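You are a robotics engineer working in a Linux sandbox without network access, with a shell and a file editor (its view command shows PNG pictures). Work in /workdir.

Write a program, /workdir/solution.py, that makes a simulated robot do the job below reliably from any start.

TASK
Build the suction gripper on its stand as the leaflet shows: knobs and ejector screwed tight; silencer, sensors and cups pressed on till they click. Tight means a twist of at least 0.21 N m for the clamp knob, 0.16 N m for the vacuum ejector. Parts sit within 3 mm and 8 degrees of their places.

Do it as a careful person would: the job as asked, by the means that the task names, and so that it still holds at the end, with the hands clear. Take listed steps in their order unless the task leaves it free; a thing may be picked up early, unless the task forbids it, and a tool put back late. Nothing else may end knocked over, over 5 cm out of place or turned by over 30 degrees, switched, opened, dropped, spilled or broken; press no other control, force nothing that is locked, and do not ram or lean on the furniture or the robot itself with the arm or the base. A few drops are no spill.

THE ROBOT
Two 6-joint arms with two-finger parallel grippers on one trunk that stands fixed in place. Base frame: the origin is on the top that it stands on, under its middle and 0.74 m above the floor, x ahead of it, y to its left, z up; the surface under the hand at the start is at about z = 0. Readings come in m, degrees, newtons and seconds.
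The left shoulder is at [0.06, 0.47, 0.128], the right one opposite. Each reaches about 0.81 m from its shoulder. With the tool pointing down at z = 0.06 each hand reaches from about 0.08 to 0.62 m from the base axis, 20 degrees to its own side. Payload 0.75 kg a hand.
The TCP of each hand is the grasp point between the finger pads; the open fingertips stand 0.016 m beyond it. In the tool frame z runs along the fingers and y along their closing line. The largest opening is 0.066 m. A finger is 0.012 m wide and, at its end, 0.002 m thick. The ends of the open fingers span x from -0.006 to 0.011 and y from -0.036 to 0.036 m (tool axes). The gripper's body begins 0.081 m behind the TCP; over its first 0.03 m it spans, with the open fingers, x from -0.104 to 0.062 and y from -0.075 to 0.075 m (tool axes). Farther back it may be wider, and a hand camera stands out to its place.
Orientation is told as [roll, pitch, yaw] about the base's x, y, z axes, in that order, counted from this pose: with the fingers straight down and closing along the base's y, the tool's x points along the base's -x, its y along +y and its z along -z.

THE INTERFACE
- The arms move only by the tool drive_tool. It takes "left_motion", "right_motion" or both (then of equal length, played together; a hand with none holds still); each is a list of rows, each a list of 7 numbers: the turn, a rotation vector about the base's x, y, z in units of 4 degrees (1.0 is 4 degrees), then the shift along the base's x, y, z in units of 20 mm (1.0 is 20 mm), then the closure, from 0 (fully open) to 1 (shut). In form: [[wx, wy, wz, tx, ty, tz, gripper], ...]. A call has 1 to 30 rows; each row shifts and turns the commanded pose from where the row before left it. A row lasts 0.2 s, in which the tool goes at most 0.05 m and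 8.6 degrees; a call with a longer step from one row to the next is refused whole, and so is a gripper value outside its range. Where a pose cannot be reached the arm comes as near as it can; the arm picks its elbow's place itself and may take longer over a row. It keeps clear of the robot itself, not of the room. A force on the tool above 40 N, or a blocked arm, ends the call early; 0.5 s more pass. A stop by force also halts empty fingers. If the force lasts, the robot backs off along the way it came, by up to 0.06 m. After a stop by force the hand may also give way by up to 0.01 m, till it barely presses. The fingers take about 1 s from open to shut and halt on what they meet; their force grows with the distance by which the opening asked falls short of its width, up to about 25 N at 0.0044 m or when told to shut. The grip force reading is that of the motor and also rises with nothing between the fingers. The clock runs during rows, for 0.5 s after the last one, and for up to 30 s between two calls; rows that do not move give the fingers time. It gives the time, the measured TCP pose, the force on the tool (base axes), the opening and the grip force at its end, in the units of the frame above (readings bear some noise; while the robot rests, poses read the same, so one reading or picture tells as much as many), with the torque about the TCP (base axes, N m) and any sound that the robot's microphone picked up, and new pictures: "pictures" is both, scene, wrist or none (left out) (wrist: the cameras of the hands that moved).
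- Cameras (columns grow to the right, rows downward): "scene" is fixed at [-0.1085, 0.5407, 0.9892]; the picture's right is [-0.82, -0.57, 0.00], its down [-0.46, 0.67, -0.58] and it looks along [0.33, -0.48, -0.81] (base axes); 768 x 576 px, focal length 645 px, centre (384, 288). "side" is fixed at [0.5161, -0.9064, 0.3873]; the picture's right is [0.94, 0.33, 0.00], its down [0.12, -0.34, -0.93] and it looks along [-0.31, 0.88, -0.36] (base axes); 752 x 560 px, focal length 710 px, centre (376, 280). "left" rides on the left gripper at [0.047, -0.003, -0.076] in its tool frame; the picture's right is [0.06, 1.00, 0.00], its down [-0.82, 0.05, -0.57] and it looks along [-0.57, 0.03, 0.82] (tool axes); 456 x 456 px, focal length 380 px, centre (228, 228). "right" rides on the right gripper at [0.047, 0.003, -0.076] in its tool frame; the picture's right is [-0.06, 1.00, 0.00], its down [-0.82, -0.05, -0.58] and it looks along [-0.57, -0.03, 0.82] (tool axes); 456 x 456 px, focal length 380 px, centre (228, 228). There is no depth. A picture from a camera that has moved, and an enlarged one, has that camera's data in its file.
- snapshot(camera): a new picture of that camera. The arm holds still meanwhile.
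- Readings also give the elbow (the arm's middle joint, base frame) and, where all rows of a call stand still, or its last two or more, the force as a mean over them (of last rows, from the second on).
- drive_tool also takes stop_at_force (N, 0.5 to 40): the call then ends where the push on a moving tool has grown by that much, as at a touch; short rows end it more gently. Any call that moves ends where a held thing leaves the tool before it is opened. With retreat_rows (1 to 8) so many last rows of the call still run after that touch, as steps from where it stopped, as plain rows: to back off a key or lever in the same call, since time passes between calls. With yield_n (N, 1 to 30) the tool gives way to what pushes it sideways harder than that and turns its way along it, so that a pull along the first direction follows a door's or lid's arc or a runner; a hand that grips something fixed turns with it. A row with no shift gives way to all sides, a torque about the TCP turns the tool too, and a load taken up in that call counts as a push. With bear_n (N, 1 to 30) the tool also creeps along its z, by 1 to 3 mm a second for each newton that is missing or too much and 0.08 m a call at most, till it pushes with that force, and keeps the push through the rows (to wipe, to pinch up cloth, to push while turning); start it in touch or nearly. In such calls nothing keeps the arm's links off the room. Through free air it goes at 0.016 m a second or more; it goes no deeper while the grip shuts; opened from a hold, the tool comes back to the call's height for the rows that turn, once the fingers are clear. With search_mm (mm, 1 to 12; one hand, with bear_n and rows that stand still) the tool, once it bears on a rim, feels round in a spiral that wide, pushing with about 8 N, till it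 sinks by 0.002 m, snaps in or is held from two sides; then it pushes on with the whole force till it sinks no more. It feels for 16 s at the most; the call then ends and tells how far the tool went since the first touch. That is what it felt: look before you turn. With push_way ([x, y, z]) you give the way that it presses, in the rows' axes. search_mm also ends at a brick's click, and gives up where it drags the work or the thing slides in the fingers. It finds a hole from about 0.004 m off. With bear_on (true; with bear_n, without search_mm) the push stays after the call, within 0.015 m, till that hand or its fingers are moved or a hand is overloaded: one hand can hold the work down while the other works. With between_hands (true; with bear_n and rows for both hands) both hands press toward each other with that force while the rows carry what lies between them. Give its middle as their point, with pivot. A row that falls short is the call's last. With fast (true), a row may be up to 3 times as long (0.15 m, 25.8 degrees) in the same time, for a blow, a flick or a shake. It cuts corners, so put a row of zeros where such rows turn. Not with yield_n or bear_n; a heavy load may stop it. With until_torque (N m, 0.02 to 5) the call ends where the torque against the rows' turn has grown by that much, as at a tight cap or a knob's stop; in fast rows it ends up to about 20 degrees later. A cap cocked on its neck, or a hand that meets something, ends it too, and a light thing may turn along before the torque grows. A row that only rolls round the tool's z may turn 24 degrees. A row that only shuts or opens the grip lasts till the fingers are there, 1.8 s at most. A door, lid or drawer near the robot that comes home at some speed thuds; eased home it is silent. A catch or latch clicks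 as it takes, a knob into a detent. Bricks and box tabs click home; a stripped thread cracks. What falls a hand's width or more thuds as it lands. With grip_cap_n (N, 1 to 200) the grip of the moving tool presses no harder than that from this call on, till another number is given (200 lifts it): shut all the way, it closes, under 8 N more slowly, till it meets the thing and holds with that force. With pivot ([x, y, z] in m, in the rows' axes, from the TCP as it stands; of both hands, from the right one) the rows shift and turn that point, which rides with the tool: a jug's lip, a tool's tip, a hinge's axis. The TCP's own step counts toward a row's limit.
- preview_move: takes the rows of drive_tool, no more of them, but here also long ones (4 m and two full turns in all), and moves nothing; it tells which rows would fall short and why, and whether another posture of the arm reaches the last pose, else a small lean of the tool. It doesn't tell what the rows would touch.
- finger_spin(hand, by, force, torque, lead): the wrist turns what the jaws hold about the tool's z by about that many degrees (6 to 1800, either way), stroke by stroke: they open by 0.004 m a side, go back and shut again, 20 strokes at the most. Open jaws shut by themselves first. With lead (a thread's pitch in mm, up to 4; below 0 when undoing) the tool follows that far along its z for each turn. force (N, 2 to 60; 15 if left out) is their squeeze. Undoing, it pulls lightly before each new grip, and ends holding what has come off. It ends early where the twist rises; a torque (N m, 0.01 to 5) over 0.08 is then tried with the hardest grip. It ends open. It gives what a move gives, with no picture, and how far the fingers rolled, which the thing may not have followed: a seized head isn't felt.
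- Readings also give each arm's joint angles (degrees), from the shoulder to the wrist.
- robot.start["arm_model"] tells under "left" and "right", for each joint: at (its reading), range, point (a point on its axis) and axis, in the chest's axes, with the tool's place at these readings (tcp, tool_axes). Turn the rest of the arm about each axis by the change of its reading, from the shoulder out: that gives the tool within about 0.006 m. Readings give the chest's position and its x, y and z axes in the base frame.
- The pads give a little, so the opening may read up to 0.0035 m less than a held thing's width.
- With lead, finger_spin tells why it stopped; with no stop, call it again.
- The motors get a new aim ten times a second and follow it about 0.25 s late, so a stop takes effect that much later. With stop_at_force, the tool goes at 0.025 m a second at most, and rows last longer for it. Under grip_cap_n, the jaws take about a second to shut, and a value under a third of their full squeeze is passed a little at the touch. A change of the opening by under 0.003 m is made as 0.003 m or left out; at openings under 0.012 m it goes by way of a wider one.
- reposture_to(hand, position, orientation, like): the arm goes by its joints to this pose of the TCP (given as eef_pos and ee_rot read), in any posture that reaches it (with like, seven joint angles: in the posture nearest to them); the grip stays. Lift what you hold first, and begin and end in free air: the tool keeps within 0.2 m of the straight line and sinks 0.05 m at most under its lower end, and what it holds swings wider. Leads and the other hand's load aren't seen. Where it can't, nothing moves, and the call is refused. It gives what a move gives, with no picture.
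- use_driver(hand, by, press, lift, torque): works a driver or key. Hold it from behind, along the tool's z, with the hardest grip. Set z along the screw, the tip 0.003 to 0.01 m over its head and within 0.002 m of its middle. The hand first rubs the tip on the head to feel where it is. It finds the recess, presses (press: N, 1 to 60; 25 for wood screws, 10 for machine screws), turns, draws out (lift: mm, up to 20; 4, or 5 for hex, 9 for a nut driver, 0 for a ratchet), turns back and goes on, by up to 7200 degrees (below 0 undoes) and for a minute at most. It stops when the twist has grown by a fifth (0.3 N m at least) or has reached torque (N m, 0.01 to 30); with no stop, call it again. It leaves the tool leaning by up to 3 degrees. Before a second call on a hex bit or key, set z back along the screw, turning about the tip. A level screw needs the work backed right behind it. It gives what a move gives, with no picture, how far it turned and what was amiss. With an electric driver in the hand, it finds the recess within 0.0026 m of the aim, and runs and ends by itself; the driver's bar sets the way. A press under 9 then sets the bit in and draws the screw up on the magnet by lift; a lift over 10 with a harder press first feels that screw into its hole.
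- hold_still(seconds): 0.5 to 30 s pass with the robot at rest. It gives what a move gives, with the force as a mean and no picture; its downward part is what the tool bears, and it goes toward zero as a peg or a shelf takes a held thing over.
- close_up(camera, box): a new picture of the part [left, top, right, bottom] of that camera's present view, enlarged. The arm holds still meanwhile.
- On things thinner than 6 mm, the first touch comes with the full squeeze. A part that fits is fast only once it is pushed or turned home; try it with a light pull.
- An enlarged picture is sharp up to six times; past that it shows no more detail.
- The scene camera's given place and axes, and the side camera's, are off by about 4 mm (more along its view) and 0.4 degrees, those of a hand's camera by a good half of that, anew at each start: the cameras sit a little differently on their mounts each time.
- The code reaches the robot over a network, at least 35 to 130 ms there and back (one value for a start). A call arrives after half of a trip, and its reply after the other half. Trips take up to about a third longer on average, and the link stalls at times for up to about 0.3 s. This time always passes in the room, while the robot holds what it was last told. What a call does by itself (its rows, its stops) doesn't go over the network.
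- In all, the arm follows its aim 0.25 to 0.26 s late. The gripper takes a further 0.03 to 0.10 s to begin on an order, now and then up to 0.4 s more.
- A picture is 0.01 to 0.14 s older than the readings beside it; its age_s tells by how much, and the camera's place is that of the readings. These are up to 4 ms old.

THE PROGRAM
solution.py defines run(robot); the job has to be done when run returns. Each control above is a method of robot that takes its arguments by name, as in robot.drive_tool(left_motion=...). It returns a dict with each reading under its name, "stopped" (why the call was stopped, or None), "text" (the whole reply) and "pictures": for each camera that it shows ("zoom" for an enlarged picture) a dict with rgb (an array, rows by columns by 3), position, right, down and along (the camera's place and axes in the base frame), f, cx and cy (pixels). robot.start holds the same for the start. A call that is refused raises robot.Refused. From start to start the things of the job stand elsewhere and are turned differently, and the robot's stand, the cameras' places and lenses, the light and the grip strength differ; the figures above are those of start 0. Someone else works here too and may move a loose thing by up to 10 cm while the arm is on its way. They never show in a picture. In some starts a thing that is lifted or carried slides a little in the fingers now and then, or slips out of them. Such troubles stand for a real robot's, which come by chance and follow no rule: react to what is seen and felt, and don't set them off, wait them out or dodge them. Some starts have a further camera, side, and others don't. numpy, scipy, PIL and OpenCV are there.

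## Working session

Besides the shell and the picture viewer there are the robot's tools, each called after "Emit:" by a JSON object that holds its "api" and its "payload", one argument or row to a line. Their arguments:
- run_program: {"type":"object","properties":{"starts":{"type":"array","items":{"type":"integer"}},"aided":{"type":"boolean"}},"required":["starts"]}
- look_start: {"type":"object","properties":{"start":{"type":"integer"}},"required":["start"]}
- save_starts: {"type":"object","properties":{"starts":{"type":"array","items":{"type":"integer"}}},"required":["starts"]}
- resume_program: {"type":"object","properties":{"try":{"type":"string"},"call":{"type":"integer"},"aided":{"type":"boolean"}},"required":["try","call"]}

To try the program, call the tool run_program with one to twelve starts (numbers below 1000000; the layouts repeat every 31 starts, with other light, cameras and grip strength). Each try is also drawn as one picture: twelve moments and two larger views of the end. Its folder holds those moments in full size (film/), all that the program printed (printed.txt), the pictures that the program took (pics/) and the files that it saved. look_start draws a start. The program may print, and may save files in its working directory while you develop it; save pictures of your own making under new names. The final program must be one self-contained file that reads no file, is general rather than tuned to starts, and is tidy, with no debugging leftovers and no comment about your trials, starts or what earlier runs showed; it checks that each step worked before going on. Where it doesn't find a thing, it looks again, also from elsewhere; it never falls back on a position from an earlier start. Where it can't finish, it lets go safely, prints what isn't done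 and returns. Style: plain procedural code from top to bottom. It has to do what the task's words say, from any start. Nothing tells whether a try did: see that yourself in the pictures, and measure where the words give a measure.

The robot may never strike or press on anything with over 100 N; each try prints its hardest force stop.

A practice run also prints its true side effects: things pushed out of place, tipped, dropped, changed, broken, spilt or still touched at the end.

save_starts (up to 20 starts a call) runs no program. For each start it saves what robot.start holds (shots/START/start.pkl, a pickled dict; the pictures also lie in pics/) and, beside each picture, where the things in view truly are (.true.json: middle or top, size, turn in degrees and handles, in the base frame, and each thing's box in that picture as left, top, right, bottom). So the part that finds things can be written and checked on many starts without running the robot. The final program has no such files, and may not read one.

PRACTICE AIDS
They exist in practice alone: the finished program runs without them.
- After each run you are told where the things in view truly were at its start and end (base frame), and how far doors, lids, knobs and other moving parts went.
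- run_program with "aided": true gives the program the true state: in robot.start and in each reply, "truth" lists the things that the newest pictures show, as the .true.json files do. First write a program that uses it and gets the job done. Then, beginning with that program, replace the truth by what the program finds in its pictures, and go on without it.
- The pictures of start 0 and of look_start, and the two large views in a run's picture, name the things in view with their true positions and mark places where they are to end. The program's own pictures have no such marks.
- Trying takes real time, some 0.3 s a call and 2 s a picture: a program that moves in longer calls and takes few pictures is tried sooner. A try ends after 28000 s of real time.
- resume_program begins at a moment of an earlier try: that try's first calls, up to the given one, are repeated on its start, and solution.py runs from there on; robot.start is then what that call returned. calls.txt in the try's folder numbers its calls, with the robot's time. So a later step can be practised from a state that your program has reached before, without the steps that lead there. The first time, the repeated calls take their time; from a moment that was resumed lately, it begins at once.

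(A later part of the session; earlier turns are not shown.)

Emit:
{"api": "run_program", "payload": {
  "starts": [31,32,33,34,36,38,39,42,43,45,48,55]
}}

```text
start 31: the program ran to its end; ended at 2003 s after 1237 calls; force stops 0; side effects: none; picture: runs/020_start31/film.png
truly, at the start (base frame, m): tool spine middle [0.195, 0.279, 0.023], turned 37.0 degrees; cross arm middle [0.438, 0.339, 0.025], turned -171.0 degrees; stem spring middle [0.388, 0.004, 0.013], turned 2.0 degrees; stem spring middle [0.369, -0.13, 0.008], turned 49.0 degrees; cross arm middle [0.234, 0.439, 0.025], turned 118.0 degrees; stem spring middle [0.266, -0.211, 0.027], turned -41.0 degrees; stem spring middle [0.418, -0.19, 0.013], turned 138.0 degrees; clamp knob middle [0.374, 0.234, 0.01], turned -102.0 degrees; pan sensor middle [0.065, -0.161, 0.008], turned 8.0 degrees; suction cup middle [0.436, -0.275, 0.012], turned 170.0 degrees; suction cup middle [0.385, -0.44, 0.012], turned 175.0 degrees; clamp knob middle [0.105, 0.101, 0.01], turned -151.0 degrees; pan sensor middle [0.143, -0.024, 0.008], turned -164.0 degrees; suction cup middle [0.126, -0.357, 0.012], turned -39.0 degrees; suction cup middle [0.285, -0.145, 0.013], turned 123.0 degrees; vacuum ejector middle [0.232, -0.436, 0.014], turned -125.0 degrees
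truly, at the end (base frame, m): tool spine middle [0.27, 0.01, 0.059], turned 90.0 degrees; cross arm middle [0.269, -0.075, 0.081], turned 90.0 degrees; stem spring middle [0.328, 0.094, 0.085], turned 12.0 degrees; stem spring middle [0.212, -0.075, 0.085], turned -77.0 degrees; cross arm middle [0.27, 0.095, 0.081], turned 89.0 degrees; stem spring middle [0.327, -0.075, 0.085], turned -47.0 degrees; stem spring middle [0.213, 0.096, 0.085], turned 151.0 degrees; clamp knob middle [0.271, 0.095, 0.078], turned -141.0 degrees; pan sensor middle [0.27, 0.054, 0.072], turned 162.0 degrees; suction cup middle [0.417, 0.116, 0.012], turned -113.0 degrees; suction cup middle [0.385, -0.44, 0.012], turned 175.0 degrees; clamp knob middle [0.269, -0.075, 0.078], turned 156.0 degrees; pan sensor middle [0.27, -0.034, 0.072], turned -154.0 degrees; suction cup middle [0.126, -0.357, 0.012], turned -39.0 degrees; suction cup middle [0.023, 0.056, 0.013], turned -23.0 degrees; vacuum ejector middle [0.27, 0.01, 0.075], turned 157.0 degrees

start 32: the program ran to its end; ended at 1063 s after 701 calls; force stops 0; side effects: none; picture: runs/020_start32/film.png
truly, at the start (base frame, m): tool spine middle [0.089, 0.173, 0.023], turned -112.0 degrees; cross arm middle [0.395, 0.141, 0.025], turned 56.0 degrees; stem spring middle [0.267, -0.187, 0.013], turned -131.0 degrees; stem spring middle [0.377, -0.208, 0.013], turned -179.0 degrees; cross arm middle [0.232, 0.324, 0.025], turned -2.0 degrees; stem spring middle [0.316, -0.309, 0.027], turned 126.0 degrees; stem spring middle [0.319, -0.489, 0.013], turned 55.0 degrees; clamp knob middle [0.25, 0.128, 0.01], turned -150.0 degrees; pan sensor middle [0.312, -0.203, 0.008], turned -22.0 degrees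; suction cup middle [0.27, -0.082, 0.024], turned -98.0 degrees; suction cup middle [0.36, -0.08, 0.024], turned -27.0 degrees; clamp knob middle [0.296, 0.254, 0.01], turned 83.0 degrees; pan sensor middle [0.535, -0.447, 0.008], turned -26.0 degrees; suction cup middle [0.446, -0.395, 0.012], turned -2.0 degrees; suction cup middle [0.509, -0.31, 0.012], turned 165.0 degrees; vacuum ejector middle [0.178, -0.32, 0.014], turned -137.0 degrees
truly, at the end (base frame, m): tool spine middle [0.32, -0.04, 0.059], turned 90.0 degrees; cross arm middle [0.32, 0.045, 0.081], turned 91.0 degrees; stem spring middle [0.267, -0.187, 0.013], turned -131.0 degrees; stem spring middle [0.377, -0.208, 0.013], turned -179.0 degrees; cross arm middle [0.321, -0.124, 0.081], turned 90.0 degrees; stem spring middle [0.316, -0.309, 0.027], turned 126.0 degrees; stem spring middle [0.319, -0.489, 0.013], turned 55.0 degrees; clamp knob middle [0.32, -0.125, 0.078], turned 155.0 degrees; pan sensor middle [0.32, 0.006, 0.064], turned -83.0 degrees; suction cup middle [0.27, -0.082, 0.024], turned -98.0 degrees; suction cup middle [0.36, -0.08, 0.024], turned -27.0 degrees; clamp knob middle [0.319, 0.045, 0.078], turned 42.0 degrees; pan sensor middle [0.308, 0.025, 0.076], turned -137.0 degrees; suction cup middle [0.446, -0.395, 0.012], turned -2.0 degrees; suction cup middle [0.509, -0.31, 0.012], turned 165.0 degrees; vacuum ejector middle [0.32, -0.04, 0.075], turned 126.0 degrees

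start 33: the program ran to its end; ended at 1960 s after 1455 calls; force stops 0; side effects: st spring0 is still touched; picture: runs/020_start33/film.png
truly, at the start (base frame, m): tool spine middle [0.403, 0.414, 0.023], turned -171.0 degrees; cross arm middle [0.068, 0.257, 0.025], turned -167.0 degrees; stem spring middle [0.389, -0.282, 0.013], turned -76.0 degrees; stem spring middle [0.191, -0.465, 0.013], turned -31.0 degrees; cross arm middle [0.234, 0.198, 0.025], turned -97.0 degrees; stem spring middle [0.295, -0.143, 0.008], turned -166.0 degrees; stem spring middle [0.175, -0.129, 0.013], turned -71.0 degrees; clamp knob middle [0.359, 0.174, 0.01], turned -146.0 degrees; pan sensor middle [0.353, -0.123, 0.008], turned -59.0 degrees; suction cup middle [0.257, 0.059, 0.024], turned 114.0 degrees; suction cup middle [0.457, -0.316, 0.012], turned -25.0 degrees; clamp knob middle [0.332, 0.318, 0.01], turned -168.0 degrees; pan sensor middle [0.382, -0.04, 0.008], turned 33.0 degrees; suction cup middle [0.301, -0.464, 0.012], turned -28.0 degrees; suction cup middle [0.296, -0.235, 0.026], turned -6.0 degrees; vacuum ejector middle [0.148, -0.008, 0.014], turned 160.0 degrees
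truly, at the end (base frame, m): tool spine middle [0.27, 0.01, 0.059], turned 89.0 degrees; cross arm middle [0.271, 0.096, 0.081], turned -91.0 degrees; stem spring middle [0.214, 0.099, 0.125], turned -176.0 degrees; stem spring middle [0.191, -0.465, 0.013], turned -31.0 degrees; cross arm middle [0.269, -0.075, 0.081], turned 90.0 degrees; stem spring middle [0.295, -0.143, 0.008], turned -166.0 degrees; stem spring middle [0.329, 0.095, 0.085], turned -67.0 degrees; clamp knob middle [0.269, -0.075, 0.078], turned 157.0 degrees; pan sensor middle [0.135, 0.001, 0.008], turned 120.0 degrees; suction cup middle [0.258, 0.059, 0.024], turned 113.0 degrees; suction cup middle [0.457, -0.316, 0.012], turned -25.0 degrees; clamp knob middle [0.271, 0.095, 0.078], turned 158.0 degrees; pan sensor middle [0.271, 0.054, 0.072], turned 175.0 degrees; suction cup middle [0.301, -0.464, 0.012], turned -28.0 degrees; suction cup middle [0.296, -0.235, 0.026], turned -6.0 degrees; vacuum ejector middle [0.27, 0.01, 0.075], turned -159.0 degrees

start 34: the program ran to its end; ended at 1036 s after 647 calls; force stops 0; side effects: none; picture: runs/020_start34/film.png
truly, at the start (base frame, m): tool spine middle [0.099, 0.212, 0.023], turned -16.0 degrees; cross arm middle [0.179, 0.358, 0.025], turned 166.0 degrees; stem spring middle [0.346, 0.098, 0.025], turned -11.0 degrees; stem spring middle [0.317, -0.006, 0.025], turned 144.0 degrees; cross arm middle [0.371, 0.289, 0.025], turned -176.0 degrees; stem spring middle [0.433, -0.366, 0.013], turned -85.0 degrees; stem spring middle [0.216, -0.168, 0.013], turned 66.0 degrees; clamp knob middle [0.457, 0.169, 0.01], turned 64.0 degrees; pan sensor middle [0.159, -0.029, 0.008], turned -56.0 degrees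; suction cup middle [0.192, -0.238, 0.012], turned 46.0 degrees; suction cup middle [0.382, -0.426, 0.012], turned 62.0 degrees; clamp knob middle [0.484, 0.258, 0.01], turned 6.0 degrees; pan sensor middle [0.439, -0.219, 0.008], turned -119.0 degrees; suction cup middle [0.162, -0.165, 0.012], turned -154.0 degrees; suction cup middle [0.224, -0.355, 0.012], turned 175.0 degrees; vacuum ejector middle [0.472, 0.108, 0.014], turned -37.0 degrees
truly, at the end (base frame, m): tool spine middle [0.32, 0.06, 0.059], turned -91.0 degrees; cross arm middle [0.319, -0.025, 0.081], turned 90.0 degrees; stem spring middle [0.142, 0.097, 0.013], turned -143.0 degrees; stem spring middle [0.165, 0.041, 0.013], turned 113.0 degrees; cross arm middle [0.321, 0.145, 0.081], turned -89.0 degrees; stem spring middle [0.433, -0.366, 0.013], turned -85.0 degrees; stem spring middle [0.216, -0.168, 0.013], turned 66.0 degrees; clamp knob middle [0.319, -0.025, 0.078], turned 147.0 degrees; pan sensor middle [0.308, 0.105, 0.064], turned -84.0 degrees; suction cup middle [0.192, -0.238, 0.012], turned 46.0 degrees; suction cup middle [0.382, -0.426, 0.012], turned 62.0 degrees; clamp knob middle [0.321, 0.145, 0.078], turned -2.0 degrees; pan sensor middle [0.379, 0.113, 0.02], turned 100.0 degrees; suction cup middle [0.162, -0.165, 0.012], turned -154.0 degrees; suction cup middle [0.224, -0.355, 0.012], turned 175.0 degrees; vacuum ejector middle [0.32, 0.06, 0.075], turned 79.0 degrees

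start 36: the program ran to its end; ended at 1909 s after 1389 calls; force stops 0; side effects: none; picture: runs/020_start36/film.png
truly, at the start (base frame, m): tool spine middle [0.369, 0.337, 0.023], turned -157.0 degrees; cross arm middle [0.346, 0.189, 0.025], turned -29.0 degrees; stem spring middle [0.418, -0.204, 0.013], turned 108.0 degrees; stem spring middle [0.383, -0.211, 0.013], turned 11.0 degrees; cross arm middle [0.145, -0.04, 0.025], turned 164.0 degrees; stem spring middle [0.462, -0.369, 0.013], turned 25.0 degrees; stem spring middle [0.178, -0.185, 0.013], turned -66.0 degrees; clamp knob middle [0.182, 0.313, 0.01], turned -52.0 degrees; pan sensor middle [0.219, -0.241, 0.008], turned 59.0 degrees; suction cup middle [0.18, -0.3, 0.012], turned -95.0 degrees; suction cup middle [0.349, -0.33, 0.026], turned -164.0 degrees; clamp knob middle [0.483, -0.07, 0.01], turned 92.0 degrees; pan sensor middle [0.443, -0.257, 0.008], turned -20.0 degrees; suction cup middle [0.186, -0.437, 0.012], turned -57.0 degrees; suction cup middle [0.376, -0.508, 0.012], turned 115.0 degrees; vacuum ejector middle [0.222, -0.119, 0.014], turned -82.0 degrees
truly, at the end (base frame, m): tool spine middle [0.32, -0.04, 0.059], turned -90.0 degrees; cross arm middle [0.32, 0.045, 0.081], turned 89.0 degrees; stem spring middle [0.379, -0.124, 0.085], turned 52.0 degrees; stem spring middle [0.263, -0.124, 0.085], turned -11.0 degrees; cross arm middle [0.321, -0.124, 0.081], turned 90.0 degrees; stem spring middle [0.378, 0.044, 0.085], turned 62.0 degrees; stem spring middle [0.263, 0.046, 0.085], turned 23.0 degrees; clamp knob middle [0.32, 0.045, 0.078], turned -78.0 degrees; pan sensor middle [0.32, 0.004, 0.072], turned 178.0 degrees; suction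 cup middle [0.18, -0.3, 0.012], turned -95.0 degrees; suction cup middle [0.378, 0.044, 0.111], turned -109.0 degrees; clamp knob middle [0.32, -0.125, 0.078], turned -18.0 degrees; pan sensor middle [0.32, -0.084, 0.072], turned 131.0 degrees; suction cup middle [0.186, -0.437, 0.012], turned -57.0 degrees; suction cup middle [0.262, 0.046, 0.111], turned -126.0 degrees; vacuum ejector middle [0.32, -0.04, 0.075], turned -170.0 degrees

start 38: the program ran to its end; ended at 1585 s after 1027 calls; force stops 0; side effects: st cup2 is still touched; picture: runs/020_start38/film.png
truly, at the start (base frame, m): tool spine middle [0.225, 0.241, 0.023], turned -173.0 degrees; cross arm middle [0.545, 0.351, 0.025], turned 91.0 degrees; stem spring middle [0.163, -0.082, 0.013], turned -147.0 degrees; stem spring middle [0.282, -0.202, 0.027], turned 60.0 degrees; cross arm middle [0.402, 0.429, 0.025], turned -1.0 degrees; stem spring middle [0.203, -0.149, 0.013], turned 92.0 degrees; stem spring middle [0.31, -0.102, 0.013], turned 71.0 degrees; clamp knob middle [0.314, 0.517, 0.01], turned 6.0 degrees; pan sensor middle [0.38, -0.107, 0.008], turned 174.0 degrees; suction cup middle [0.295, -0.418, 0.012], turned 51.0 degrees; suction cup middle [0.439, -0.166, 0.013], turned -172.0 degrees; clamp knob middle [0.155, 0.107, 0.01], turned 136.0 degrees; pan sensor middle [0.195, -0.305, 0.008], turned 134.0 degrees; suction cup middle [0.188, -0.028, 0.012], turned 77.0 degrees; suction cup middle [0.322, -0.255, 0.026], turned -70.0 degrees; vacuum ejector middle [0.266, 0.08, 0.026], turned 21.0 degrees
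truly, at the end (base frame, m): tool spine middle [0.32, 0.06, 0.059], turned 89.0 degrees; cross arm middle [0.319, -0.025, 0.081], turned 89.0 degrees; stem spring middle [0.378, 0.145, 0.085], turned -118.0 degrees; stem spring middle [0.377, -0.025, 0.085], turned 170.0 degrees; cross arm middle [0.321, 0.145, 0.081], turned 90.0 degrees; stem spring middle [0.263, 0.145, 0.085], turned 94.0 degrees; stem spring middle [0.261, -0.024, 0.085], turned 42.0 degrees; clamp knob middle [0.321, 0.145, 0.078], turned -61.0 degrees; pan sensor middle [0.321, 0.104, 0.072], turned -147.0 degrees; suction cup middle [0.263, 0.145, 0.111], turned 70.0 degrees; suction cup middle [0.377, -0.026, 0.111], turned -100.0 degrees; clamp knob middle [0.319, -0.025, 0.078], turned 102.0 degrees; pan sensor middle [0.319, 0.016, 0.072], turned 159.0 degrees; suction cup middle [0.315, -0.511, 0.261], turned -72.0 degrees; suction cup middle [0.379, 0.145, 0.111], turned 158.0 degrees; vacuum ejector middle [0.32, 0.06, 0.075], turned -156.0 degrees
END [(16, 'failed')] snaps 6

start 39: the program ran to its end; ended at 1796 s after 1179 calls; force stops 0; side effects: none; picture: runs/020_start39/film.png
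truly, at the start (base frame, m): tool spine middle [0.167, 0.331, 0.023], turned 157.0 degrees; cross arm middle [0.432, 0.169, 0.025], turned -152.0 degrees; stem spring middle [0.487, -0.009, 0.013], turned -177.0 degrees; stem spring middle [0.337, -0.285, 0.027], turned -178.0 degrees; cross arm middle [0.353, 0.427, 0.025], turned 133.0 degrees; stem spring middle [0.444, -0.376, 0.013], turned -53.0 degrees; stem spring middle [0.183, -0.338, 0.013], turned 131.0 degrees; clamp knob middle [0.169, 0.198, 0.01], turned -39.0 degrees; pan sensor middle [0.324, -0.498, 0.008], turned -30.0 degrees; suction cup middle [0.206, 0.037, 0.012], turned 19.0 degrees; suction cup middle [0.449, -0.056, 0.012], turned 113.0 degrees; clamp knob middle [0.339, 0.288, 0.01], turned -162.0 degrees; pan sensor middle [0.465, -0.179, 0.008], turned 179.0 degrees; suction cup middle [0.276, -0.527, 0.012], turned -65.0 degrees; suction cup middle [0.212, -0.21, 0.012], turned -24.0 degrees; vacuum ejector middle [0.182, -0.094, 0.014], turned -113.0 degrees
truly, at the end (base frame, m): tool spine middle [0.32, -0.04, 0.059], turned -89.0 degrees; cross arm middle [0.319, 0.045, 0.081], turned -89.0 degrees; stem spring middle [0.377, 0.046, 0.085], turned -160.0 degrees; stem spring middle [0.261, 0.045, 0.085], turned 49.0 degrees; cross arm middle [0.321, -0.125, 0.081], turned 91.0 degrees; stem spring middle [0.263, -0.126, 0.085], turned -9.0 degrees; stem spring middle [0.378, -0.124, 0.085], turned 118.0 degrees; clamp knob middle [0.321, -0.125, 0.078], turned -153.0 degrees; pan sensor middle [0.319, 0.004, 0.072], turned -156.0 degrees; suction cup middle [0.378, -0.124, 0.111], turned 51.0 degrees; suction cup middle [0.377, 0.046, 0.111], turned 132.0 degrees; clamp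 knob middle [0.319, 0.045, 0.078], turned 157.0 degrees; pan sensor middle [0.32, -0.084, 0.072], turned 155.0 degrees; suction cup middle [0.276, -0.527, 0.012], turned -65.0 degrees; suction cup middle [0.261, 0.045, 0.111], turned 37.0 degrees; vacuum ejector middle [0.32, -0.04, 0.075], turned 132.0 degrees
END [(16, 'failed')] snaps 6

start 42: the program ran to its end; ended at 2291 s after 1213 calls; force stops 0; side effects: none; picture: runs/020_start42/film.png
truly, at the start (base frame, m): tool spine middle [0.313, 0.342, 0.023], turned -79.0 degrees; cross arm middle [0.457, 0.162, 0.025], turned 6.0 degrees; stem spring middle [0.301, 0.006, 0.025], turned -55.0 degrees; stem spring middle [0.219, -0.093, 0.013], turned 144.0 degrees; cross arm middle [0.215, 0.303, 0.025], turned 176.0 degrees; stem spring middle [0.443, -0.324, 0.013], turned -161.0 degrees; stem spring middle [0.369, -0.384, 0.013], turned -65.0 degrees; clamp knob middle [0.474, 0.381, 0.01], turned -144.0 degrees; pan sensor middle [0.162, -0.1, 0.008], turned -13.0 degrees; suction cup middle [0.193, -0.028, 0.012], turned 62.0 degrees; suction cup middle [0.179, -0.381, 0.012], turned 99.0 degrees; clamp knob middle [0.445, 0.32, 0.01], turned 131.0 degrees; pan sensor middle [0.432, -0.283, 0.008], turned 100.0 degrees; suction cup middle [0.32, -0.159, 0.026], turned -74.0 degrees; suction cup middle [0.196, -0.144, 0.012], turned -86.0 degrees; vacuum ejector middle [0.274, -0.385, 0.014], turned -2.0 degrees
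truly, at the end (base frame, m): tool spine middle [0.32, 0.06, 0.059], turned -90.0 degrees; cross arm middle [0.32, 0.146, 0.081], turned 90.0 degrees; stem spring middle [0.262, 0.145, 0.085], turned -18.0 degrees; stem spring middle [0.378, 0.146, 0.085], turned 63.0 degrees; cross arm middle [0.32, -0.025, 0.081], turned -89.0 degrees; stem spring middle [0.378, -0.023, 0.085], turned -67.0 degrees; stem spring middle [0.262, -0.025, 0.085], turned -83.0 degrees; clamp knob middle [0.321, 0.145, 0.078], turned 157.0 degrees; pan sensor middle [0.32, 0.104, 0.072], turned 179.0 degrees; suction cup middle [0.193, -0.028, 0.012], turned 62.0 degrees; suction cup middle [0.179, -0.381, 0.012], turned 99.0 degrees; clamp knob middle [0.32, -0.025, 0.078], turned 103.0 degrees; pan sensor middle [0.32, 0.016, 0.072], turned -177.0 degrees; suction cup middle [0.262, 0.145, 0.111], turned -132.0 degrees; suction cup middle [0.378, 0.146, 0.111], turned -55.0 degrees; vacuum ejector middle [0.32, 0.06, 0.075], turned 1.0 degrees

start 43: the program ran to its end; ended at 1001 s after 628 calls; force stops 0; side effects: none; picture: runs/020_start43/film.png
truly, at the start (base frame, m): tool spine middle [0.123, 0.277, 0.023], turned -42.0 degrees; cross arm middle [0.418, 0.16, 0.025], turned -109.0 degrees; stem spring middle [0.177, -0.457, 0.013], turned 130.0 degrees; stem spring middle [0.206, -0.193, 0.013], turned 135.0 degrees; cross arm middle [0.43, 0.388, 0.025], turned -168.0 degrees; stem spring middle [0.445, -0.329, 0.013], turned 130.0 degrees; stem spring middle [0.166, -0.392, 0.013], turned 146.0 degrees; clamp knob middle [0.195, 0.104, 0.01], turned 102.0 degrees; pan sensor middle [0.312, -0.19, 0.008], turned -131.0 degrees; suction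 cup middle [0.284, -0.294, 0.026], turned 94.0 degrees; suction cup middle [0.359, -0.071, 0.024], turned 89.0 degrees; clamp knob middle [0.456, 0.266, 0.01], turned 86.0 degrees; pan sensor middle [0.485, -0.318, 0.008], turned 119.0 degrees; suction cup middle [0.165, -0.339, 0.012], turned 98.0 degrees; suction cup middle [0.206, -0.277, 0.012], turned -49.0 degrees; vacuum ejector middle [0.351, -0.257, 0.028], turned -15.0 degrees
truly, at the end (base frame, m): tool spine middle [0.32, -0.04, 0.059], turned 89.0 degrees; cross arm middle [0.321, 0.045, 0.081], turned -92.0 degrees; stem spring middle [0.177, -0.457, 0.013], turned 130.0 degrees; stem spring middle [0.206, -0.193, 0.013], turned 135.0 degrees; cross arm middle [0.319, -0.125, 0.081], turned -90.0 degrees; stem spring middle [0.445, -0.329, 0.013], turned 130.0 degrees; stem spring middle [0.166, -0.392, 0.013], turned 146.0 degrees; clamp knob middle [0.319, -0.125, 0.078], turned 44.0 degrees; pan sensor middle [0.32, 0.004, 0.072], turned -177.0 degrees; suction cup middle [0.284, -0.294, 0.026], turned 94.0 degrees; suction cup middle [0.359, -0.071, 0.024], turned 89.0 degrees; clamp knob middle [0.321, 0.045, 0.078], turned 33.0 degrees; pan sensor middle [0.369, 0.018, 0.02], turned 104.0 degrees; suction cup middle [0.165, -0.339, 0.012], turned 98.0 degrees; suction cup middle [0.206, -0.277, 0.012], turned -49.0 degrees; vacuum ejector middle [0.32, -0.04, 0.075], turned -39.0 degrees

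start 45: the program ran to its end; ended at 583 s after 305 calls; force stops 0; side effects: none; picture: runs/020_start45/film.png
truly, at the start (base frame, m): tool spine middle [0.215, 0.481, 0.023], turned -85.0 degrees; cross arm middle [0.317, 0.331, 0.025], turned 82.0 degrees; stem spring middle [0.362, 0.119, 0.025], turned -25.0 degrees; stem spring middle [0.182, -0.133, 0.013], turned -70.0 degrees; cross arm middle [0.281, 0.257, 0.025], turned 85.0 degrees; stem spring middle [0.202, -0.171, 0.013], turned 6.0 degrees; stem spring middle [0.29, -0.091, 0.013], turned 140.0 degrees; clamp knob middle [0.425, 0.425, 0.01], turned -136.0 degrees; pan sensor middle [0.192, -0.381, 0.008], turned -145.0 degrees; suction cup middle [0.502, -0.27, 0.012], turned -111.0 degrees; suction cup middle [0.477, -0.157, 0.012], turned 90.0 degrees; clamp knob middle [0.273, 0.571, 0.01], turned 86.0 degrees; pan sensor middle [0.072, -0.245, 0.008], turned 50.0 degrees; suction cup middle [0.417, -0.388, 0.012], turned 95.0 degrees; suction cup middle [0.198, -0.081, 0.012], turned 88.0 degrees; vacuum ejector middle [0.29, -0.041, 0.026], turned -90.0 degrees
truly, at the end (base frame, m): tool spine middle [0.215, 0.481, 0.023], turned -85.0 degrees; cross arm middle [0.361, 0.318, 0.025], turned 60.0 degrees; stem spring middle [0.362, 0.119, 0.025], turned -25.0 degrees; stem spring middle [0.182, -0.133, 0.013], turned -70.0 degrees; cross arm middle [0.281, 0.257, 0.025], turned 85.0 degrees; stem spring middle [0.202, -0.171, 0.013], turned 6.0 degrees; stem spring middle [0.29, -0.091, 0.013], turned 140.0 degrees; clamp knob middle [0.425, 0.425, 0.01], turned -136.0 degrees; pan sensor middle [0.192, -0.381, 0.008], turned -145.0 degrees; suction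 cup middle [0.502, -0.27, 0.012], turned -111.0 degrees; suction cup middle [0.477, -0.157, 0.012], turned 90.0 degrees; clamp knob middle [0.321, 0.458, 0.01], turned 59.0 degrees; pan sensor middle [0.072, -0.245, 0.008], turned 50.0 degrees; suction cup middle [0.417, -0.388, 0.012], turned 95.0 degrees; suction cup middle [0.198, -0.081, 0.012], turned 88.0 degrees; vacuum ejector middle [0.175, 0.038, 0.014], turned -150.0 degrees
END [(0, 'failed')] snaps 0

start 48: the program ran to its end; ended at 454 s after 158 calls; force stops 1, the hardest at 40 N; side effects: none; picture: runs/020_start48/film.png
truly, at the start (base frame, m): tool spine middle [0.203, 0.48, 0.023], turned -117.0 degrees; cross arm middle [0.45, 0.337, 0.025], turned 83.0 degrees; stem spring middle [0.132, -0.332, 0.008], turned 27.0 degrees; stem spring middle [0.176, 0.129, 0.025], turned -67.0 degrees; cross arm middle [0.011, 0.22, 0.025], turned -20.0 degrees; stem spring middle [0.243, 0.165, 0.025], turned 13.0 degrees; stem spring middle [0.246, -0.358, 0.013], turned 39.0 degrees; clamp knob middle [0.133, 0.333, 0.01], turned 179.0 degrees; pan sensor middle [0.046, -0.297, 0.008], turned 53.0 degrees; suction cup middle [0.329, 0.03, 0.012], turned 127.0 degrees; suction cup middle [0.254, -0.164, 0.026], turned 121.0 degrees; clamp knob middle [0.102, 0.278, 0.01], turned -178.0 degrees; pan sensor middle [0.255, -0.05, 0.008], turned -38.0 degrees; suction cup middle [0.148, -0.364, 0.012], turned -85.0 degrees; suction cup middle [0.094, -0.05, 0.012], turned -17.0 degrees; vacuum ejector middle [0.373, -0.231, 0.014], turned -47.0 degrees
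truly, at the end (base frame, m): tool spine middle [0.193, 0.492, 0.023], turned -109.0 degrees; cross arm middle [0.45, 0.337, 0.025], turned 83.0 degrees; stem spring middle [0.132, -0.332, 0.008], turned 27.0 degrees; stem spring middle [0.176, 0.129, 0.025], turned -67.0 degrees; cross arm middle [0.011, 0.22, 0.025], turned -20.0 degrees; stem spring middle [0.352, 0.098, 0.013], turned 62.0 degrees; stem spring middle [0.246, -0.358, 0.013], turned 39.0 degrees; clamp knob middle [0.133, 0.333, 0.01], turned 179.0 degrees; pan sensor middle [0.046, -0.297, 0.008], turned 53.0 degrees; suction cup middle [0.329, 0.03, 0.012], turned 127.0 degrees; suction cup middle [0.254, -0.164, 0.026], turned 121.0 degrees; clamp knob middle [0.102, 0.278, 0.01], turned -178.0 degrees; pan sensor middle [0.069, -0.096, 0.008], turned 90.0 degrees; suction cup middle [0.148, -0.364, 0.012], turned -85.0 degrees; suction cup middle [0.094, -0.05, 0.012], turned -17.0 degrees; vacuum ejector middle [0.373, -0.231, 0.014], turned -47.0 degrees
END [(0, 'failed')] snaps 0

start 55: the program ran to its end; ended at 1770 s after 1137 calls; force stops 0; side effects: st cup2 is still touched; picture: runs/020_start55/film.png
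truly, at the start (base frame, m): tool spine middle [0.113, 0.317, 0.023], turned -15.0 degrees; cross arm middle [0.451, 0.204, 0.025], turned -18.0 degrees; stem spring middle [0.46, -0.163, 0.008], turned -95.0 degrees; stem spring middle [0.31, -0.154, 0.027], turned 145.0 degrees; cross arm middle [0.389, 0.519, 0.025], turned -79.0 degrees; stem spring middle [0.206, -0.2, 0.013], turned -155.0 degrees; stem spring middle [0.256, -0.109, 0.013], turned -169.0 degrees; clamp knob middle [0.381, 0.227, 0.01], turned 62.0 degrees; pan sensor middle [0.145, -0.083, 0.008], turned -5.0 degrees; suction cup middle [0.172, -0.268, 0.012], turned 106.0 degrees; suction cup middle [0.352, -0.311, 0.026], turned 67.0 degrees; clamp knob middle [0.489, 0.315, 0.01], turned -115.0 degrees; pan sensor middle [0.478, -0.089, 0.008], turned -174.0 degrees; suction cup middle [0.195, -0.408, 0.012], turned -111.0 degrees; suction cup middle [0.223, -0.036, 0.013], turned -39.0 degrees; vacuum ejector middle [0.505, -0.267, 0.014], turned -30.0 degrees
truly, at the end (base frame, m): tool spine middle [0.32, 0.06, 0.059], turned -91.0 degrees; cross arm middle [0.319, -0.025, 0.081], turned 90.0 degrees; stem spring middle [0.261, -0.025, 0.085], turned -131.0 degrees; stem spring middle [0.263, 0.146, 0.085], turned -143.0 degrees; cross arm middle [0.321, 0.145, 0.081], turned -91.0 degrees; stem spring middle [0.379, 0.145, 0.085], turned -144.0 degrees; stem spring middle [0.377, -0.025, 0.085], turned -142.0 degrees; clamp knob middle [0.321, 0.145, 0.078], turned 58.0 degrees; pan sensor middle [0.319, 0.016, 0.072], turned -49.0 degrees; suction cup middle [0.379, 0.145, 0.111], turned -93.0 degrees; suction cup middle [0.263, 0.146, 0.111], turned -88.0 degrees; clamp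 knob middle [0.319, -0.025, 0.078], turned 163.0 degrees; pan sensor middle [0.321, 0.104, 0.072], turned -161.0 degrees; suction cup middle [0.201, -0.408, 0.043], turned -154.0 degrees; suction cup middle [0.377, -0.025, 0.111], turned 171.0 degrees; vacuum ejector middle [0.32, 0.06, 0.075], turned -70.0 degrees
```

```bash
cd /workdir; cat > dev/tr.sh <<'EOF'
#!/bin/bash
# troubles of a run, compactly
for d in /workdir/runs/$1_start*; do echo "== ${d##*_}"; awk '/=== STEP/{s=$5} /TROUBLE|GONE|UNSURE|FAILED|CAPPED|Error|END/{ $2=""; t=substr($0,1,75); k=t; sub(/^[0-9]+ +/,"",k); if(k==last){n++} else { if(n) printf " x%d",n+1; n=0; printf "\n s%s %s",s,t; last=k} } END{ if(n) printf " x%d",n+1; print ""}' $d/notes.txt | grep -v "^$" | grep -v "KeyError"; done
EOF
bash dev/tr.sh 020
```

```text
== start31
 s12 703  TROUBLE the spring could not be picked up
 s12 713  TROUBLE the spring cannot be set down
 s13 875  TROUBLE the cup does not go on its seat x3
 s13 1147  TROUBLE the cup could not be picked up x3
 s13 1197  FAILED cent call last):
 s13 if  build(step): note('UNSURE',step); bad.append((step,'unsure'))
 s13 raise  %s could not be built in" % kind)
 s13 RuntimeError:  cup could not be built in
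 s14 1219  TROUBLE the cup could not be picked up x2
 s14 1237  CAPPED
 s14 if  build(step): note('UNSURE',step); bad.append((step,'unsure'))
== start32
 s7 550  GONE
 s7 657  TROUBLE the sensor does not go on its seat
 s7 700  GONE
 s7 701  TROUBLE no hand can take the sensor x4
 s7 701  FAILED t call last):
 s7 if  build(step): note('UNSURE',step); bad.append((step,'unsure'))
 s7 raise  %s could not be built in" % kind)
 s7 RuntimeError:  sensor could not be built in
 s8 701  TROUBLE no hand can take the sensor x6
 s8 701  FAILED t call last):
 s8 if  build(step): note('UNSURE',step); bad.append((step,'unsure'))
 s8 raise  %s could not be built in" % kind)
 s8 RuntimeError:  sensor could not be built in
 s9 701  CAPPED
 s9 if  build(step): note('UNSURE',step); bad.append((step,'unsure'))
== start33
 s7 551  TROUBLE the sensor does not go on its seat x2
 s8 815  TROUBLE the sensor could not be picked up
 s8 956  TROUBLE the sensor does not go on its seat
 s8 974  TROUBLE the sensor slipped out of the hand
 s8 1079  TROUBLE the sensor does not go on its seat x3
 s8 1304  FAILED t call last):
 s8 if  build(step): note('UNSURE',step); bad.append((step,'unsure'))
 s8 raise  %s could not be built in" % kind)
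 s8 RuntimeError:  sensor could not be built in
 s9 1316  TROUBLE the spring does not lie right in the hand
 s10 1455  TROUBLE the spring does not go on its seat
 s10 1455  CAPPED
 s10 if  build(step): note('UNSURE',step); bad.append((step,'unsure'))
== start34
 s2 112  TROUBLE the left arm was stopped: out of reach x2
 s7 572  GONE x2
 s7 647  TROUBLE no hand can take the sensor x5
 s7 647  FAILED t call last):
 s7 if  build(step): note('UNSURE',step); bad.append((step,'unsure'))
 s7 raise  %s could not be built in" % kind)
 s7 RuntimeError:  sensor could not be built in
 s8 647  TROUBLE no hand can take the sensor x6
 s8 647  FAILED t call last):
 s8 if  build(step): note('UNSURE',step); bad.append((step,'unsure'))
 s8 raise  %s could not be built in" % kind)
 s8 RuntimeError:  sensor could not be built in
 s9 647  CAPPED
 s9 if  build(step): note('UNSURE',step); bad.append((step,'unsure'))
== start36
 s9 725  TROUBLE the spring does not go on its seat x3
 s15 1279  TROUBLE the cup could not be picked up x6
 s15 1371  FAILED cent call last):
 s15 if  build(step): note('UNSURE',step); bad.append((step,'unsure'))
 s15 raise  %s could not be built in" % kind)
 s15 RuntimeError:  cup could not be built in
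 s16 1389  TROUBLE the cup could not be picked up
 s16 1389  CAPPED
 s16 if  build(step): note('UNSURE',step); bad.append((step,'unsure'))
== start38
 s16 972  TROUBLE the cup slipped out of the hand x6
 s16 1025  FAILED cent call last):
 s16 if  build(step): note('UNSURE',step); bad.append((step,'unsure'))
 s16 raise  %s could not be built in" % kind)
 s16 RuntimeError:  cup could not be built in
 s16 1027  END [(16, 'failed')]
== start39
 s10 761  TROUBLE the spring does not go on its seat
 s16 1088  TROUBLE the cup could not be picked up x6
 s16 1178  FAILED cent call last):
 s16 if  build(step): note('UNSURE',step); bad.append((step,'unsure'))
 s16 raise  %s could not be built in" % kind)
 s16 RuntimeError:  cup could not be built in
 s16 1179  END [(16, 'failed')]
== start42
 s4 293  TROUBLE the left arm was stopped: stopped in row 3 (left hand): the he
 s14 830  GONE
 s15 924  TROUBLE the cup could not be picked up x6
 s15 1150  FAILED cent call last):
 s15 if  build(step): note('UNSURE',step); bad.append((step,'unsure'))
 s15 raise  %s could not be built in" % kind)
 s15 RuntimeError:  cup could not be built in
 s16 1183  TROUBLE the cup could not be picked up x2
 s16 1213  CAPPED
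 s16 if  build(step): note('UNSURE',step); bad.append((step,'unsure'))
== start43
 s6 388  TROUBLE the right arm was stopped: out of reach x2
 s6 392  TROUBLE the right arm was stopped: stopped in row 10 (right hand): the
 s6 399  TROUBLE the right arm was stopped: out of reach
 s6 418  TROUBLE there is no clear way for the left arm
 s7 561  GONE
 s8 628  TROUBLE no hand can take the sensor x6
 s8 628  FAILED t call last):
 s8 if  build(step): note('UNSURE',step); bad.append((step,'unsure'))
 s8 raise  %s could not be built in" % kind)
 s8 RuntimeError:  sensor could not be built in
 s9 628  CAPPED
 s9 if  build(step): note('UNSURE',step); bad.append((step,'unsure'))
== start45
 s0 271  TROUBLE the spine could not be picked up
 s0 304  TROUBLE no hand can take the spine x5
 s0 304  FAILED nt call last):
 s0 if  build(step): note('UNSURE',step); bad.append((step,'unsure'))
 s0 raise  %s could not be built in" % kind)
 s0 RuntimeError:  spine could not be built in
 s0 305  END [(0, 'failed')]
== start48
 s0 134  TROUBLE the left arm was stopped: out of reach x4
 s0 153  TROUBLE the left arm was stopped: stopped in row 3 (left hand): the fo
 s0 154  TROUBLE the spine slipped out of the hand
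 s0 157  TROUBLE the left arm was stopped: out of reach
 s0 157  FAILED nt call last):
 s0 if  build(step): note('UNSURE',step); bad.append((step,'unsure'))
 s0 raise  %s could not be built in" % kind)
 s0 RuntimeError:  spine could not be built in
 s0 158  END [(0, 'failed')]
== start55
 s0 82  TROUBLE the left arm was stopped: out of reach
 s4 299  TROUBLE the left arm was stopped: stopped in row 3 (left hand): the he
 s8 545  TROUBLE the sensor slipped out of the hand x2
 s13 911  TROUBLE the cup does not go on its seat
 s16 1096  TROUBLE the cup slipped out of the hand x5
 s16 1137  CAPPED
 s16 if  build(step): note('UNSURE',step); bad.append((step,'unsure'))
```

```bash
cd /workdir && wc -l src/*.py && ls runs | tail -15
```

```text
   127 src/a_kin.py
   108 src/b_shape.py
   161 src/c_fit.py
    51 src/d_models.py
   102 src/e_parts.py
   102 src/f_room.py
   277 src/g_move.py
   242 src/h_look.py
   272 src/i_find.py
    89 src/j_survey.py
   274 src/k_plan.py
   189 src/l_pick.py
   285 src/m_seat.py
   125 src/n_main.py
  2404 total
018_start6
018_start8
019_start8
020_start31
020_start32
020_start33
020_start34
020_start36
020_start38
020_start39
020_start42
020_start43
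020_start45
020_start48
020_start55
```

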